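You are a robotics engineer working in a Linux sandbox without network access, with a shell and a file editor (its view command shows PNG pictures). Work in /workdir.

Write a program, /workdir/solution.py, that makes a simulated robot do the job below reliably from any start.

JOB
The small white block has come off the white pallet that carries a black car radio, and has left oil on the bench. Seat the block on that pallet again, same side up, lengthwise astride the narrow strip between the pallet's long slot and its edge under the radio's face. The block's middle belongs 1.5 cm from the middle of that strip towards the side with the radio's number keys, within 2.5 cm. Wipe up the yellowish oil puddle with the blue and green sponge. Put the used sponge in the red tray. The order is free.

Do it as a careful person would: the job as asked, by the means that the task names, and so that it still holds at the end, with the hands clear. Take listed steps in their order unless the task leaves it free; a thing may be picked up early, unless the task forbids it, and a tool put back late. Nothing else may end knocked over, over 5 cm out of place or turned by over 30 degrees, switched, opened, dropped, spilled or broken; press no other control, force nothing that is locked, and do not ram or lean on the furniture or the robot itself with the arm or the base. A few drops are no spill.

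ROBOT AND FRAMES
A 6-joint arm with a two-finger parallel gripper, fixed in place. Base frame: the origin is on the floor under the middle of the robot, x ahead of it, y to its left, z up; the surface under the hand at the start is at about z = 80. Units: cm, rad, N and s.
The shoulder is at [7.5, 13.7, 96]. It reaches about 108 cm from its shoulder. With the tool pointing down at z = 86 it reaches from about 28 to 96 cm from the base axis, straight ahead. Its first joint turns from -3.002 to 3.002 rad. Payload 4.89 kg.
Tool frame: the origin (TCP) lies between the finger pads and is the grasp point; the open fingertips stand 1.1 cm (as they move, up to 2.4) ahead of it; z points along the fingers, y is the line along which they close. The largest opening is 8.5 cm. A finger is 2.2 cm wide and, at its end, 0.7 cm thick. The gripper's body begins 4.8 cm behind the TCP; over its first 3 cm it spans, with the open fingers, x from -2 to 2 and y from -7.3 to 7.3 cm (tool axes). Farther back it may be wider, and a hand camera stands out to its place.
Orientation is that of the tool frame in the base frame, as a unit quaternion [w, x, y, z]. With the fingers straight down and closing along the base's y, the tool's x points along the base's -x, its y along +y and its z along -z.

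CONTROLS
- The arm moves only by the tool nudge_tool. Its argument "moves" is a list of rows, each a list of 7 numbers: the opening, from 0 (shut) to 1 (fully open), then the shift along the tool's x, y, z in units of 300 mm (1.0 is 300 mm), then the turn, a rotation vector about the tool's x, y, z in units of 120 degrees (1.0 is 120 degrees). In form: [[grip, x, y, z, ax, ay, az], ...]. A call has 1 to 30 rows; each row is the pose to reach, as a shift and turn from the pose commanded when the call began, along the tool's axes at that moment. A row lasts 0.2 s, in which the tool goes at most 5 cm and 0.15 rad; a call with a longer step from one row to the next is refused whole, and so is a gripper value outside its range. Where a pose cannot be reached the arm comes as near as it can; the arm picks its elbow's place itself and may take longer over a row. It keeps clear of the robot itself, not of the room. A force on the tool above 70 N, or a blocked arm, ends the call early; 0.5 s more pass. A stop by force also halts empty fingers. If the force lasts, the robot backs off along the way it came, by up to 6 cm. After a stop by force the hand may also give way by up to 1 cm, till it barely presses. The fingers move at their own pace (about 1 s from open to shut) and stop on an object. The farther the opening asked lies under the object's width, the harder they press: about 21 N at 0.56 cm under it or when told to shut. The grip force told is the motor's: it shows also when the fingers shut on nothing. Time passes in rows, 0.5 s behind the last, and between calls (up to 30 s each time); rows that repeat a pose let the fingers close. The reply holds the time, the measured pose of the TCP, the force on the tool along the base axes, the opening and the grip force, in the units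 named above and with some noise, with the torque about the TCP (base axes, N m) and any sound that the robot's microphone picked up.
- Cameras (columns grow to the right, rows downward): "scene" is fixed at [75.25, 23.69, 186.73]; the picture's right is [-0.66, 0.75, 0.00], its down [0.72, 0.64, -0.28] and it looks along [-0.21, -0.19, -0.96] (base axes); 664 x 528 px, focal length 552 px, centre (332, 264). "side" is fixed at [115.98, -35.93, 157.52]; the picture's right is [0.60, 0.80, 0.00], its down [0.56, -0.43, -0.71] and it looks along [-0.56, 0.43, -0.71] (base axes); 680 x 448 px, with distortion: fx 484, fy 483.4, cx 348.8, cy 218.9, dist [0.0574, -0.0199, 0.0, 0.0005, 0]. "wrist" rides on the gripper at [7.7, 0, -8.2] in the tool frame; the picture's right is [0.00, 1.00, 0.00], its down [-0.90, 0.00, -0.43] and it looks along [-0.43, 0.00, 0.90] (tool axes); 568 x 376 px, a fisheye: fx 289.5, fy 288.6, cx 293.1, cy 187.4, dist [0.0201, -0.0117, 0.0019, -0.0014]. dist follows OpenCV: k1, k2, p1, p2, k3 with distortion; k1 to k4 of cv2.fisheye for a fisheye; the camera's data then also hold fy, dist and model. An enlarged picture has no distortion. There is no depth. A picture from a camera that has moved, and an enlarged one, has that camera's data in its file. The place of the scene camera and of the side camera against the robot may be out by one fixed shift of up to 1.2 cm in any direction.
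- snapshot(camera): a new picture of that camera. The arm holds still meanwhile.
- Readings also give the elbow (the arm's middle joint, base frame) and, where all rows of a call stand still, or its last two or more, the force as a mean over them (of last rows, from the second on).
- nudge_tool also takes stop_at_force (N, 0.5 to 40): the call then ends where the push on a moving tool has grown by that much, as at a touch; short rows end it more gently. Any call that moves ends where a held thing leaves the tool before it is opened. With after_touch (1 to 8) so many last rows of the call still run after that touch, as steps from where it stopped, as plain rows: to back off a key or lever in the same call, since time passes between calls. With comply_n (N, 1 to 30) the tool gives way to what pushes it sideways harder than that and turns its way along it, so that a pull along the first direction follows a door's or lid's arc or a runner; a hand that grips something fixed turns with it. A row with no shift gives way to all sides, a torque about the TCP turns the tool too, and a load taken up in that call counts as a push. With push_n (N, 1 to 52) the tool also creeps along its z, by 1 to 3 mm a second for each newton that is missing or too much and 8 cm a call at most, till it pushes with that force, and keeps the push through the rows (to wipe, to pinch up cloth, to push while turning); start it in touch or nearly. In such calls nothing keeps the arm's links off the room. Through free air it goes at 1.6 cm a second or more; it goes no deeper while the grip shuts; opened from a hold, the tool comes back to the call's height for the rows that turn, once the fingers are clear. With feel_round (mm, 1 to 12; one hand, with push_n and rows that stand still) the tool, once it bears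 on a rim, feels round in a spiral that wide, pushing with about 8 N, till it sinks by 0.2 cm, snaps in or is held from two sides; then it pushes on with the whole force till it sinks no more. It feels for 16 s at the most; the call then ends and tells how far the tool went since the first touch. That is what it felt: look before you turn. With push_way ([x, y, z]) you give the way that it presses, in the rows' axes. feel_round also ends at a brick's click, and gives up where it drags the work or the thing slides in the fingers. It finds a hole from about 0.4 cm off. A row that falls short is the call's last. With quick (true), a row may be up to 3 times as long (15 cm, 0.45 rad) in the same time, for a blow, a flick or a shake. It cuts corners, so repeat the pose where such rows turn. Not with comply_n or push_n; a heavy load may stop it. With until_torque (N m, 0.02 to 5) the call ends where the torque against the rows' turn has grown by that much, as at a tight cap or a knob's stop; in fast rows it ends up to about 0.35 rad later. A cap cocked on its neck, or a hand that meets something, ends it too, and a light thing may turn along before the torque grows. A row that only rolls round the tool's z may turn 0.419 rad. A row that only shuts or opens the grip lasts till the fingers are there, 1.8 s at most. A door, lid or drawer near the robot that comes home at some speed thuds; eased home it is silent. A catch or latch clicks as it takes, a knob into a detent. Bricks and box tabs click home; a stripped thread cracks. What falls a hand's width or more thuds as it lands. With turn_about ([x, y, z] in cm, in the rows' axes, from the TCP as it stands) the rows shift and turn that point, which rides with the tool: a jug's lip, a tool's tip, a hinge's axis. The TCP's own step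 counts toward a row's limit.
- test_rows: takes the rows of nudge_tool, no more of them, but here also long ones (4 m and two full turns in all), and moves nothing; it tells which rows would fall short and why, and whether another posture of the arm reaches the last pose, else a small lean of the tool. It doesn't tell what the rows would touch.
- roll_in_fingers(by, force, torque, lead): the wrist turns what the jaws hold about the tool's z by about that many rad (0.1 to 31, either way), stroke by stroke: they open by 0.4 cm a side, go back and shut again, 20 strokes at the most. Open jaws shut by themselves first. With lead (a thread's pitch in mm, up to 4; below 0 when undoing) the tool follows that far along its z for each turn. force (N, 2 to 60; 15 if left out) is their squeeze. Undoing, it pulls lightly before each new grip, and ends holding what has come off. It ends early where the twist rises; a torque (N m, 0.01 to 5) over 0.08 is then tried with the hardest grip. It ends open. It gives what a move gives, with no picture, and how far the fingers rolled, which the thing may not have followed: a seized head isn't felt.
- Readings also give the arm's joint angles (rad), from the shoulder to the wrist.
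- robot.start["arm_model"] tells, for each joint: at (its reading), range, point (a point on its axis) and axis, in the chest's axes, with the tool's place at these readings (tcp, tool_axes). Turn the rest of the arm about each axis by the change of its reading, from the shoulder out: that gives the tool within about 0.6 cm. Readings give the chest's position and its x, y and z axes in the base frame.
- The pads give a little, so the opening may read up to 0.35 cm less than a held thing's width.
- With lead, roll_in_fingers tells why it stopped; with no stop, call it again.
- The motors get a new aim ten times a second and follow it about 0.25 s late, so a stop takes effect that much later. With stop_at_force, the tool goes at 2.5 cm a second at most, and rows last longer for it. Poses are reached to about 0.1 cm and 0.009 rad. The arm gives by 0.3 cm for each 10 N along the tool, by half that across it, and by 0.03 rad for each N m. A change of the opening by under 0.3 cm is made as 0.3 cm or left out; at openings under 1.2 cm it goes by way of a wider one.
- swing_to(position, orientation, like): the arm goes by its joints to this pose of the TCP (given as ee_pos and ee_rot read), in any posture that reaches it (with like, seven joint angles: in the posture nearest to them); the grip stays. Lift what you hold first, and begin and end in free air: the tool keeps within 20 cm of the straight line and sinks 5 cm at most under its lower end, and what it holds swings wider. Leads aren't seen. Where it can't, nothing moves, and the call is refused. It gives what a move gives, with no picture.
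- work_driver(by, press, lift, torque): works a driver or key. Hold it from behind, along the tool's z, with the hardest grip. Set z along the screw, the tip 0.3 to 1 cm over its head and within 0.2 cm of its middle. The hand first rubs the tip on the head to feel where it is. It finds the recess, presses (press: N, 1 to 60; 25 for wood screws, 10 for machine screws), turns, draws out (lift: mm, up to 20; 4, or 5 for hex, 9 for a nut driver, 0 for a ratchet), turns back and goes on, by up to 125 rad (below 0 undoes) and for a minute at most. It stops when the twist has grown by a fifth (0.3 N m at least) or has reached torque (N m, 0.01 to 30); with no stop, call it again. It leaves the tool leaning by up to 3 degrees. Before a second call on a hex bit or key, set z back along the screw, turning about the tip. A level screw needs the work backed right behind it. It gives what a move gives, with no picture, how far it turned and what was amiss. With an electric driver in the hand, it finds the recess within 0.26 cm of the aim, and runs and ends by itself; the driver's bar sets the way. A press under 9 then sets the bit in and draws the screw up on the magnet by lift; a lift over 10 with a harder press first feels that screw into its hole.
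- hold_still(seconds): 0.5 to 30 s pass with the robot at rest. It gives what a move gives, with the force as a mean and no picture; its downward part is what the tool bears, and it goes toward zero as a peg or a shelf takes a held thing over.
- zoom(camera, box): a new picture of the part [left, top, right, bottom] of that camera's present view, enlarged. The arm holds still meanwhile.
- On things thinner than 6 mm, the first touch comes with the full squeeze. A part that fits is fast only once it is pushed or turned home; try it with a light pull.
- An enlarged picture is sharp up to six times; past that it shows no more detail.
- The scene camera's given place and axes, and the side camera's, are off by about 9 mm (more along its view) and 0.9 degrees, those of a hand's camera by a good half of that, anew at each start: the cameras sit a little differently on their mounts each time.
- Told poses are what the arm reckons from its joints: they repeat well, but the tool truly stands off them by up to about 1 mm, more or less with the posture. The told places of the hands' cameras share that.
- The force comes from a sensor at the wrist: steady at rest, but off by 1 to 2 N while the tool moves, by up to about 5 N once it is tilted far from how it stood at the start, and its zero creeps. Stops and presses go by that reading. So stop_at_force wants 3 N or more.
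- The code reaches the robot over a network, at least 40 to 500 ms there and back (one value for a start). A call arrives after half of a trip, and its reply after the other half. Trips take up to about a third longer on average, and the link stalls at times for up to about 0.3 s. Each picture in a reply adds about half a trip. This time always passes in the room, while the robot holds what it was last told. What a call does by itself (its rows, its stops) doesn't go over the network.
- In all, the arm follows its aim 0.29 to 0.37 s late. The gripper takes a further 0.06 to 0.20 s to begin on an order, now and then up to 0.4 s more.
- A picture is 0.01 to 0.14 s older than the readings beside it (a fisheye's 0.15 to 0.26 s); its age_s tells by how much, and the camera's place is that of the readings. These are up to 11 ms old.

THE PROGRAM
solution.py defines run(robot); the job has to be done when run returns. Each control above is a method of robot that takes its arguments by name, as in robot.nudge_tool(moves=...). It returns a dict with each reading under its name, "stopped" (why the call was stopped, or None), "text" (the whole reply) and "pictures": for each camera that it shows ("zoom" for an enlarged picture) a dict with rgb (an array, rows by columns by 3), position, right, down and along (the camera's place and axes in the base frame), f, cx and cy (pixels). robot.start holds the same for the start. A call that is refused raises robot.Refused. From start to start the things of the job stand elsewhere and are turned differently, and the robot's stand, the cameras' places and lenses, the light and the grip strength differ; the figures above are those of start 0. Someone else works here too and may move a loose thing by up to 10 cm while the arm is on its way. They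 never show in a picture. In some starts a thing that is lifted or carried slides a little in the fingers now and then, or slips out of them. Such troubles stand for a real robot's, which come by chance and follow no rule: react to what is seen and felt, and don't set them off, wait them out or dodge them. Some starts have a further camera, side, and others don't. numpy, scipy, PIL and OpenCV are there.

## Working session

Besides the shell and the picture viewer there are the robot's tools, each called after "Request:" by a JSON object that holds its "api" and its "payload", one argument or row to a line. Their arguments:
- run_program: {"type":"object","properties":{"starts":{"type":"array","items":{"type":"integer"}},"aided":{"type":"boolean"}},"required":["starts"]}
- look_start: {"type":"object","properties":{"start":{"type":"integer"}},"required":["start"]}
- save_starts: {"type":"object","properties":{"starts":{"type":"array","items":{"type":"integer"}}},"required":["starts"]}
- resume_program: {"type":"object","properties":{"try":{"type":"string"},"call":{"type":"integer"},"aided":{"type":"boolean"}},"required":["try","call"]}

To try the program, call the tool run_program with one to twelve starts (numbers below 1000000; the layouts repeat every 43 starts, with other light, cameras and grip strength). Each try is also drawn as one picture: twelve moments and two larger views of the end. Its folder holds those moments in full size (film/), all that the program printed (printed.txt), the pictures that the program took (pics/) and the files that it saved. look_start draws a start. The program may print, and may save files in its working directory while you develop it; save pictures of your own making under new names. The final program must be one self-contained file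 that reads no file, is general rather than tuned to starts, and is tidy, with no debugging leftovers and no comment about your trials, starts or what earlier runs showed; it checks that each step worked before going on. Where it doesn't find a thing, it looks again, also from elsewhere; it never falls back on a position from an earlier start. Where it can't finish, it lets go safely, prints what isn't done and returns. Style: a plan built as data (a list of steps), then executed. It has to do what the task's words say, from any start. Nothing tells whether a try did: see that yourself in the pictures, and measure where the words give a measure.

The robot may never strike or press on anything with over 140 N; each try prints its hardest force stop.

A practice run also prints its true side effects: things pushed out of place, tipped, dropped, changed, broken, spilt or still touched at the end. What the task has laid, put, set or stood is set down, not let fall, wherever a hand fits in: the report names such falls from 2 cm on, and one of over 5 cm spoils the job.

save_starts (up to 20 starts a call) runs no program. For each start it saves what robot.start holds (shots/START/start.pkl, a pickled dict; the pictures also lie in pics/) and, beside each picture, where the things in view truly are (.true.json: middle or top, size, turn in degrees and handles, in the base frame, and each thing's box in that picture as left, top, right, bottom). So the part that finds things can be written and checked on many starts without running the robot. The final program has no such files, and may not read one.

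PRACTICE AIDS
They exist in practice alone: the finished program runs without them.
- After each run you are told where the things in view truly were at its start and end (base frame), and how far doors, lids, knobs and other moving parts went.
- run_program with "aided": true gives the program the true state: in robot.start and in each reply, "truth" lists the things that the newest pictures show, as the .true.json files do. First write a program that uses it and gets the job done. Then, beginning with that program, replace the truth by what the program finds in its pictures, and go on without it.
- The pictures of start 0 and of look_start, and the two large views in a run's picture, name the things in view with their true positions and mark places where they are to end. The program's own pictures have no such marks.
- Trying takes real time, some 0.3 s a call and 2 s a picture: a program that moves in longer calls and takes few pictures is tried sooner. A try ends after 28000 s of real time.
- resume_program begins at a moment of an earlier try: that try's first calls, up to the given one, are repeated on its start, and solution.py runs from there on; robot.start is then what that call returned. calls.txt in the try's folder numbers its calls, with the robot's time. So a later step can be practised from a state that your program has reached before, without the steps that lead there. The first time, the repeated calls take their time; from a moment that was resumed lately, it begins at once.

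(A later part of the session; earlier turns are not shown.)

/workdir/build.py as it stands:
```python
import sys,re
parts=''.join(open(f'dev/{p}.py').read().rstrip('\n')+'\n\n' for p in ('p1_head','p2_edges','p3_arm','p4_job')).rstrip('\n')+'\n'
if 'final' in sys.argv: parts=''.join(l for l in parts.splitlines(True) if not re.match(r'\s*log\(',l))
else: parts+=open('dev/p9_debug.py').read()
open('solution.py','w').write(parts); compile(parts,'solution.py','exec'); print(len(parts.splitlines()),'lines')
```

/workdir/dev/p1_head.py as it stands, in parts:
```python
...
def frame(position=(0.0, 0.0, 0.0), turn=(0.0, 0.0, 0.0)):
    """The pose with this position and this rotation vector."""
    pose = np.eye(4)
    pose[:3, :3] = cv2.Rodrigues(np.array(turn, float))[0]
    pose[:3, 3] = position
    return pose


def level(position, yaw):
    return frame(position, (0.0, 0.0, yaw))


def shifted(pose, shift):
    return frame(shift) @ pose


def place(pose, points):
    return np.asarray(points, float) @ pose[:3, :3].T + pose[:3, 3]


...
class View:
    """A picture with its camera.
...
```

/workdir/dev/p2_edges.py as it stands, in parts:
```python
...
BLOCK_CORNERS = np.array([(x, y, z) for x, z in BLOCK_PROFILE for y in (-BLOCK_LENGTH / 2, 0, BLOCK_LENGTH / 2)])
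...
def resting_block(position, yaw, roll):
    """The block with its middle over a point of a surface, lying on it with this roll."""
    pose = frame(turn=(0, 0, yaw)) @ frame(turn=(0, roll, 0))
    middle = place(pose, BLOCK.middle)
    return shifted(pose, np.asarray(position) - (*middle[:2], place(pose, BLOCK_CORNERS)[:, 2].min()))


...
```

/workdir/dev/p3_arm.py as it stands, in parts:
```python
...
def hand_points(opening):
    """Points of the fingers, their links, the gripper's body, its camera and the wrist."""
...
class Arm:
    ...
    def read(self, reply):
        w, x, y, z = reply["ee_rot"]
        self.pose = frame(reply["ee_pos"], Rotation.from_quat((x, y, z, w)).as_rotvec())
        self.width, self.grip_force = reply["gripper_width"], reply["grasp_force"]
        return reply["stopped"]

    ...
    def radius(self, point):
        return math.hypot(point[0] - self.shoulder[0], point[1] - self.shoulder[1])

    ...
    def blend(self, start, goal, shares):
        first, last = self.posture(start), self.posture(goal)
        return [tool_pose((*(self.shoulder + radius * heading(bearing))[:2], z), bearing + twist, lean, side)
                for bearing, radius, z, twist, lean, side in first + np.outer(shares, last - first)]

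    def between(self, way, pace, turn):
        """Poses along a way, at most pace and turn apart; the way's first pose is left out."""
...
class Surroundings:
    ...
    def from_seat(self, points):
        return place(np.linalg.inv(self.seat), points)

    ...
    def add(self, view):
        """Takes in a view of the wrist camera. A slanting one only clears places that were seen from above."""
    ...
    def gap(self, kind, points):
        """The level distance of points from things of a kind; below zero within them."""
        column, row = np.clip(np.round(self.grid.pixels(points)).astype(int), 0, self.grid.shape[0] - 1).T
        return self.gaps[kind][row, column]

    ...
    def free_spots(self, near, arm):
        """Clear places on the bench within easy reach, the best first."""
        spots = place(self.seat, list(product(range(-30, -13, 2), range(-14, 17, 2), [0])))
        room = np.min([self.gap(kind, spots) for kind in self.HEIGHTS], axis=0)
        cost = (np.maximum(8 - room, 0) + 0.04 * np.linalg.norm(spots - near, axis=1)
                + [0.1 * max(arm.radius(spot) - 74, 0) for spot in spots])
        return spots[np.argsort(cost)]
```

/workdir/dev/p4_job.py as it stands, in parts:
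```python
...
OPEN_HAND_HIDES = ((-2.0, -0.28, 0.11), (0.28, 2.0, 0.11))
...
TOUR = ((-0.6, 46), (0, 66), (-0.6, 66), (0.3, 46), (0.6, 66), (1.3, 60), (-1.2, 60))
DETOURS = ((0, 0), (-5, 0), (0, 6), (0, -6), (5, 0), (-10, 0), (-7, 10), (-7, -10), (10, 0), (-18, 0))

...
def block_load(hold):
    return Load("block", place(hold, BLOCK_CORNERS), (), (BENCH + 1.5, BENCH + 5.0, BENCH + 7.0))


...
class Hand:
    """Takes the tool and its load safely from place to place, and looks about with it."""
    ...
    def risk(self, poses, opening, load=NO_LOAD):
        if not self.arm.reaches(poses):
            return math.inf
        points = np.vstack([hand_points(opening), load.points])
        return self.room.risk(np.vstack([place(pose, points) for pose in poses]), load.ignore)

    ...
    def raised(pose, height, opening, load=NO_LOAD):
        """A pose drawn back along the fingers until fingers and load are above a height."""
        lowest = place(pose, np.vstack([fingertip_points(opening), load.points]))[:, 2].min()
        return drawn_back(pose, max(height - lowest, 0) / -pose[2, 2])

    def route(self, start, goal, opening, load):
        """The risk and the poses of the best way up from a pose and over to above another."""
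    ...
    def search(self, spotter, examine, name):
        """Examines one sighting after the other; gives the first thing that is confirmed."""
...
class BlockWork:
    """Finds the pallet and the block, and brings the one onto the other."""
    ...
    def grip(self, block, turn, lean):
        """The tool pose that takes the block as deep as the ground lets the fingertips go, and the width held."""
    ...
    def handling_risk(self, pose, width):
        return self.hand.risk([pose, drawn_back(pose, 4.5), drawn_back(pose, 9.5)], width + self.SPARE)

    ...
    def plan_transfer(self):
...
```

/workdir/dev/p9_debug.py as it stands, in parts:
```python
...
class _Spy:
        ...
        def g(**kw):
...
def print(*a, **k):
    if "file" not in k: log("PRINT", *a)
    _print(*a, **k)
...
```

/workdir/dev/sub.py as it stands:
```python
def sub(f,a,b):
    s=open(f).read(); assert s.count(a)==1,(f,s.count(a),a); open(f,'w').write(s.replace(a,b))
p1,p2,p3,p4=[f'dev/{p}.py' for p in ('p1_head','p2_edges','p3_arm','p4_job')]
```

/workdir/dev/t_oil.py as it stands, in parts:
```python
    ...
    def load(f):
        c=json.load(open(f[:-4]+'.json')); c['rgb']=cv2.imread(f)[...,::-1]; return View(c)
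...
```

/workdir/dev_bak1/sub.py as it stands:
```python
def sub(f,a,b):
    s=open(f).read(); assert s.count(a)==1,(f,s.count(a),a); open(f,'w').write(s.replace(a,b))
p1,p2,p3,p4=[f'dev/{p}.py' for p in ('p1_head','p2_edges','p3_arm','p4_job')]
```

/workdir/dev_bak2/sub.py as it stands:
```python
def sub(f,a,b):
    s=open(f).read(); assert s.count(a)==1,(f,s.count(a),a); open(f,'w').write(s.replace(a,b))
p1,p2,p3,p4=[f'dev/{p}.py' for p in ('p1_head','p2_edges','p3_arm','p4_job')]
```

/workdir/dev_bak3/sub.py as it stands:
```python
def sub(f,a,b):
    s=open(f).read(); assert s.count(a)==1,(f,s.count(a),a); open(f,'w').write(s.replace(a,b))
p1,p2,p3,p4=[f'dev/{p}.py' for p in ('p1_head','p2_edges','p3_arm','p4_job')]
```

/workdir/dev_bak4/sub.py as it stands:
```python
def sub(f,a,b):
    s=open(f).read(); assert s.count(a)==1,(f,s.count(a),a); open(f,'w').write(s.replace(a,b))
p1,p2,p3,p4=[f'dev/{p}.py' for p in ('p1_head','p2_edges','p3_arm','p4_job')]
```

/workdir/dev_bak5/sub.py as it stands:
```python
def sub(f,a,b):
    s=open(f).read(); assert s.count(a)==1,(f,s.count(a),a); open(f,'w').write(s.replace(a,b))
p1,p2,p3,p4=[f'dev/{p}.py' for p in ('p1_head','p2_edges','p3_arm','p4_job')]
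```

```bash
cd /workdir && python3 - <<'E'
exec(open('dev/sub.py').read())
sub(p3,'''        """Clear places on the bench within easy reach, the best first."""
        spots = place(self.seat, list(product(range(-30, -13, 2), range(-14, 17, 2), [0])))
        room = np.min([self.gap(kind, spots) for kind in self.HEIGHTS], axis=0)
        cost = (np.maximum(8 - room, 0) + 0.04 * np.linalg.norm(spots - near, axis=1)
                + [0.1 * max(arm.radius(spot) - 74, 0) for spot in spots])
''','''        """Clear places on the bench within easy reach, with a clear way there and on to the seat; best first."""
        def crowding(points, wanted):
            return np.maximum(wanted - np.min([self.gap(kind, points) for kind in self.HEIGHTS], axis=0), 0)

        spots = place(self.seat, list(product(range(-30, -13, 2), range(-14, 17, 2), [0])))
        ways = [spots + share * (end - spots) for end in (near, self.seat[:3, 3]) for share in np.arange(0.1, 1, 0.1)]
        cost = (crowding(spots, 8) + 0.06 * sum(crowding(way, 5) for way in ways)
                + 0.04 * np.linalg.norm(spots - near, axis=1) + [0.1 * max(arm.radius(spot) - 74, 0) for spot in spots])
''')
E
cat > dev/t_81b.py <<'E'
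import sys,pickle,glob,json,types,time,re
src=''.join(open(f'dev/{p}.py').read()+'\n' for p in ('p1_head','p2_edges','p3_arm','p4_job')); exec(src)
def log(*a): pass
def describe(p): return ''
describe_block=describe
for run,shot in (('030_start81',38),('030_start124',38),('030_start167',38),('030_start119',33)):
    L=open(f'runs/{run}/log.txt').read()
    m=re.search(r'^mount \[(.*?)\] \[(.*?)\] \[(.*?)\] yaw (\S+)',L,re.M); v=[np.array(g.split(),float) for g in m.groups()]
    st=pickle.load(open(f'shots/{shot}/start.pkl','rb'))
    h=Hand(types.SimpleNamespace(start=st)); h.room.seat=level((*v[2][:2],80),math.radians(v[3][0])); h.mount=frame(v[0],v[1])
    h.room.add(View(pickle.load(open(f'runs/{run}/p%02d.pkl'%int(re.search(r'^PIC (\d+) call \d+ snapshot',L,re.M)[1]),'rb'))['pictures']['wrist'],h.mount,OPEN_HAND_HIDES))
    m=re.search(r'^two looks \S+ \[(.*?)\] yaw (\S+)',L,re.M)
    b=BlockWork(h); b.block=resting_block((*np.array(m[1].split(),float)[:2],80),math.radians(float(m[2])+90),0)
    for k in range(2):
        turn,lean,dest=b.plan_transfer(); grip,w=b.grip(b.block,turn,lean); hold=np.linalg.inv(grip)@b.block; goal=dest@np.linalg.inv(hold)
        c,way=h.route(grip,goal,w,block_load(hold))
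        print(run,np.round(h.room.from_seat(b.block[:3,3]),1),'->',np.round(h.room.from_seat(dest[:3,3]),1),round(turn,2),round(lean,2),'risks',round(b.handling_risk(grip,w),2),round(b.handling_risk(goal,w),2),'route',round(c,2),'height',round(place(way[1]@hold,BLOCK_CORNERS)[:,2].min()-80,1))
        if dest[2,3]>81: break
        b.block=dest; b.just_set_aside=True
E
python3 dev/t_81b.py
```

```text
030_start81 [-27.4  -4.8   0. ] -> [-28.   8.   0.] 3.14 0.12 risks 0 0 route 0.0 height 1.5
030_start81 [-28.   8.   0.] -> [-4.5  0.   1.6] 0.0 0.36 risks 0 0 route 0.31 height 5.0
030_start124 [-27.3  -4.9   0. ] -> [-30.   8.   0.] 3.14 0.0 risks 0.0 0 route 0.0 height 1.5
030_start124 [-30.   8.   0.] -> [-4.5  0.   1.6] 0.0 0.36 risks 0 0 route 0.31 height 5.0
030_start167 [-27.3  -4.8   0. ] -> [-28.   8.   0.] 3.14 0.12 risks 0 0 route 0.0 height 1.5
030_start167 [-28.   8.   0.] -> [-4.5  0.   1.6] 0.0 0.36 risks 0 0 route 0.31 height 5.0
030_start119 [-24.6  -8.1   0. ] -> [-22.  -2.   0.] 0.0 -0.24 risks 0 0 route 0.0 height 1.5
030_start119 [-22.  -2.   0.] -> [-4.5  0.   1.6] 0.0 0.36 risks 0 0 route 0.0 height 1.5
```

```bash
cd /workdir && python3 - <<'E'
exec(open('dev/sub.py').read())
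sub(p4,'''DETOURS = ((0, 0), (-5, 0), (0, 6), (0, -6), (5, 0), (-10, 0), (-7, 10), (-7, -10), (10, 0), (-18, 0))''',
'''DETOURS = ((0, 0), (-5, 0), (0, 6), (0, -6), (5, 0), (-10, 0), (-7, 10), (-7, -10), (10, 0), (9, 8), (9, -8), (-18, 0))''')
E
python3 dev/t_81b.py; awk 'length>120' dev/p[1-4]*.py | grep -v 'log(' 
```

```text
030_start81 [-27.4  -4.8   0. ] -> [-28.   8.   0.] 3.14 0.12 risks 0 0 route 0.0 height 1.5
030_start81 [-28.   8.   0.] -> [-4.5  0.   1.6] 0.0 0.36 risks 0 0 route 0.31 height 5.0
030_start124 [-27.3  -4.9   0. ] -> [-30.   8.   0.] 3.14 0.0 risks 0.0 0 route 0.0 height 1.5
030_start124 [-30.   8.   0.] -> [-4.5  0.   1.6] 0.0 0.36 risks 0 0 route 0.31 height 5.0
030_start167 [-27.3  -4.8   0. ] -> [-28.   8.   0.] 3.14 0.12 risks 0 0 route 0.0 height 1.5
030_start167 [-28.   8.   0.] -> [-4.5  0.   1.6] 0.0 0.36 risks 0 0 route 0.31 height 5.0
030_start119 [-24.6  -8.1   0. ] -> [-22.  -2.   0.] 0.0 -0.24 risks 0 0 route 0.0 height 1.5
030_start119 [-22.  -2.   0.] -> [-4.5  0.   1.6] 0.0 0.36 risks 0 0 route 0.0 height 1.5
```

```bash
cd /workdir && cat >> dev/t_81b.py <<'E'
    if run=='030_start81':
        load=block_load(hold)
        for det in DETOURS+((0,12),(6,12)):
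            first,last=(h.raised(p,81.5,w,load) for p in (grip,goal))
            mid=shifted(h.arm.blend(first,last,[.5])[0],h.room.seat[:3,:2]@det)
            poses=h.arm.between([first,mid,last],2,.2); pts=np.vstack([place(p,np.vstack([hand_points(w),load.points])) for p in poses]); z=h.room.from_seat(pts)[:,2]
            print(det,round(h.risk(poses,w,load),2),{k:(round(float(np.maximum(h.room.gap(k,pts),z-H).min()),1),np.round(h.room.from_seat(pts[np.maximum(h.room.gap(k,pts),z-H).argmin()])).tolist()) for k,H in h.room.HEIGHTS.items() if np.maximum(h.room.gap(k,pts),z-H).min()<1})
E
python3 dev/t_81b.py | head -17
```

```text
030_start81 [-27.4  -4.8   0. ] -> [-28.   8.   0.] 3.14 0.12 risks 0 0 route 0.0 height 1.5
030_start81 [-28.   8.   0.] -> [-4.5  0.   1.6] 0.0 0.36 risks 0 0 route 0.31 height 5.0
(0, 0) 2.1 {'tray': (-1.1, [-15.0, -2.0, 5.0])}
(-5, 0) 2.8 {'tray': (-1.8, [-15.0, -2.0, 3.0])}
(0, 6) 1.46 {'tray': (-0.5, [-15.0, -1.0, 5.0])}
(0, -6) 5.0 {'tray': (-4.0, [-17.0, -5.0, 2.0])}
(5, 0) 1.49 {'tray': (-0.5, [-18.0, -2.0, 5.0])}
(-10, 0) 3.2 {'tray': (-2.2, [-16.0, -3.0, 3.0])}
(-7, 10) 1.45 {'tray': (-0.5, [-15.0, -1.0, 5.0])}
(-7, -10) 5.14 {'tray': (-4.1, [-19.0, -8.0, 2.0])}
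(10, 0) 1.5 {'tray': (-0.5, [-18.0, -1.0, 5.0])}
(9, 8) 1.5 {'clutter': (-0.5, [-6.0, 12.0, 3.0])}
(9, -8) 4.03 {'tray': (-3.0, [-17.0, -5.0, 3.0])}
(-18, 0) 4.5 {'tray': (-3.0, [-17.0, -4.0, 2.0]), 'oil': (0.5, [-37.0, 6.0, 3.0])}
(0, 12) 1.87 {'sponge': (-0.9, [-17.0, 19.0, 3.0])}
(6, 12) 2.3 {'sponge': (-1.0, [-14.0, 18.0, 2.0]), 'clutter': (0.7, [-6.0, 11.0, 3.0])}
030_start124 [-27.3  -4.9   0. ] -> [-30.   8.   0.] 3.14 0.0 risks 0.0 0 route 0.0 height 1.5
```

```bash
cd /workdir && python3 - <<'E'
exec(open('dev/sub.py').read())
sub(p4,'''(10, 0), (9, 8), (9, -8), (-18, 0))''','''(10, 0), (-18, 0))''')
E
python3 build.py final && cp solution.py tmp/final_v4.py && md5sum solution.py && awk 'length>120' solution.py | wc -l && grep -nE '\blog\(|open\(|describe|trace\(' solution.py | grep -v np.log; python3 - <<'E'
import ast
t=ast.parse(open('/workdir/solution.py').read())
for f in ast.walk(t):
    if isinstance(f,ast.FunctionDef):
        st={n.id for n in ast.walk(f) if isinstance(n,ast.Name) and isinstance(n.ctx,ast.Store)}; ld={n.id for n in ast.walk(f) if isinstance(n,ast.Name) and isinstance(n.ctx,ast.Load)}
        if st-ld-{'_'}: print(f.name,st-ld)
E
diff tmp/final_v3.py solution.py | grep '^>' | head -70
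```

```text
1583 lines
bb425d4571baf128a0afd212537851dc  solution.py
0
>         self.centre, self.half, self.cell = centre, half, cell
>     def at_height(self, height):
>         return Grid((*self.centre[:2], height), self.half, self.cell)
> 
>     """The rail, the pallet and the radio, and whatever the cameras saw on the bench."""
>     def mark(self, kind, mask):
>         self.masks[kind] = mask
>         outside, inside = (cv2.distanceTransform(m.astype(np.uint8), cv2.DIST_L2, 5) for m in (~mask, mask))
>         self.gaps[kind] = (np.minimum(outside, 100) - np.minimum(inside, 100)) * self.grid.cell
> 
>     def tray_in(self, view):
>         """Where a view shows the tray and where it rules it out: red must show at its foot and at its rim."""
>         foot, rim = (Overhead(view, self.grid.at_height(BENCH + z)) for z in (0.0, TRAY_SIZE[2]))
>         absent = [top.seen & ~self.grid.morph(top.red | top.sponge, cv2.MORPH_CLOSE, 1.5) for top in (foot, rim)]
>         return self.grid.morph(foot.red & rim.red, cv2.MORPH_OPEN, 1.0), absent[0] | absent[1]
> 
>     def add_from_afar(self, view):
>         """Takes in the tray from a fixed camera, if it shows where it was not known to be."""
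>         shown = np.any([self.masks["tray"], *self.grid.blobs(self.tray_in(view)[0], 20, 400)], axis=0)
>         if (shown & (self.gaps["tray"] > 3)).sum() * self.grid.cell ** 2 > 15:
>             self.mark("tray", shown)
> 
>         """Takes in a view of the wrist camera. A slanting one only clears places that were seen from above."""
>         on_bench = self.from_seat(grid.points)[..., 0] < RAIL_FAR - 1
>         for kind, mask in (("sponge", top.sponge), ("oil", top.oil()), ("clutter", odd & ~known)):
>             mask = grid.morph(mask, cv2.MORPH_OPEN, 1.0) & on_bench
>             self.mark(kind, np.where(trusted, mask, self.masks[kind] & (mask | ~top.seen)))
>         shown, absent = self.tray_in(view)
>         self.mark("tray", on_bench & (shown | (self.masks["tray"] & ~(absent & (slant < 1.3)))))
>         """Clear places on the bench within easy reach, with a clear way there and on to the seat; best first."""
>         def crowding(points, wanted):
>             return np.maximum(wanted - np.min([self.gap(kind, points) for kind in self.HEIGHTS], axis=0), 0)
> 
>         ways = [spots + share * (end - spots) for end in (near, self.seat[:3, 3]) for share in np.arange(0.1, 1, 0.1)]
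>         cost = (crowding(spots, 8) + 0.06 * sum(crowding(way, 5) for way in ways)
>                 + 0.04 * np.linalg.norm(spots - near, axis=1) + [0.1 * max(arm.radius(spot) - 74, 0) for spot in spots])
>         self.fixed_cameras = [name for name in robot.start["pictures"] if name != "wrist"]
>         for name in self.fixed_cameras:
>             self.room.add_from_afar(View(robot.start["pictures"][name]))
>         """Goes down to a pose from just above it, closes the fingers and looks whether the tray was moved."""
>         for view in self.fixed_views():
>             self.room.add_from_afar(view)
>     def fixed_views(self):
>         return [View(self.robot.snapshot(camera=name)["pictures"][name]) for name in self.fixed_cameras]
> 
>             yield [self.wide_view()] + self.fixed_views()
>         self.calibrated = self.just_set_aside = False
>         Where its ends are out of reach, it is taken there by its sides. A block that was just
>         set aside is only set aside again as a last resort.
>         aside = 10.0 if self.just_set_aside else 1.5
>                 cost = aside + 3 * abs(wrap(rolled - wanted)) + 0.3 * (abs(taken) + abs(left))
>             yield aside + 1 + 3 * amiss + 0.6 * abs(lean), turn, lean, resting_block(spot, facing, roll)
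>         self.just_set_aside = False
>         self.just_set_aside = self.room.from_seat(self.destination[:3, 3])[0] < RAIL_NEAR
>         if not self.just_set_aside:
```

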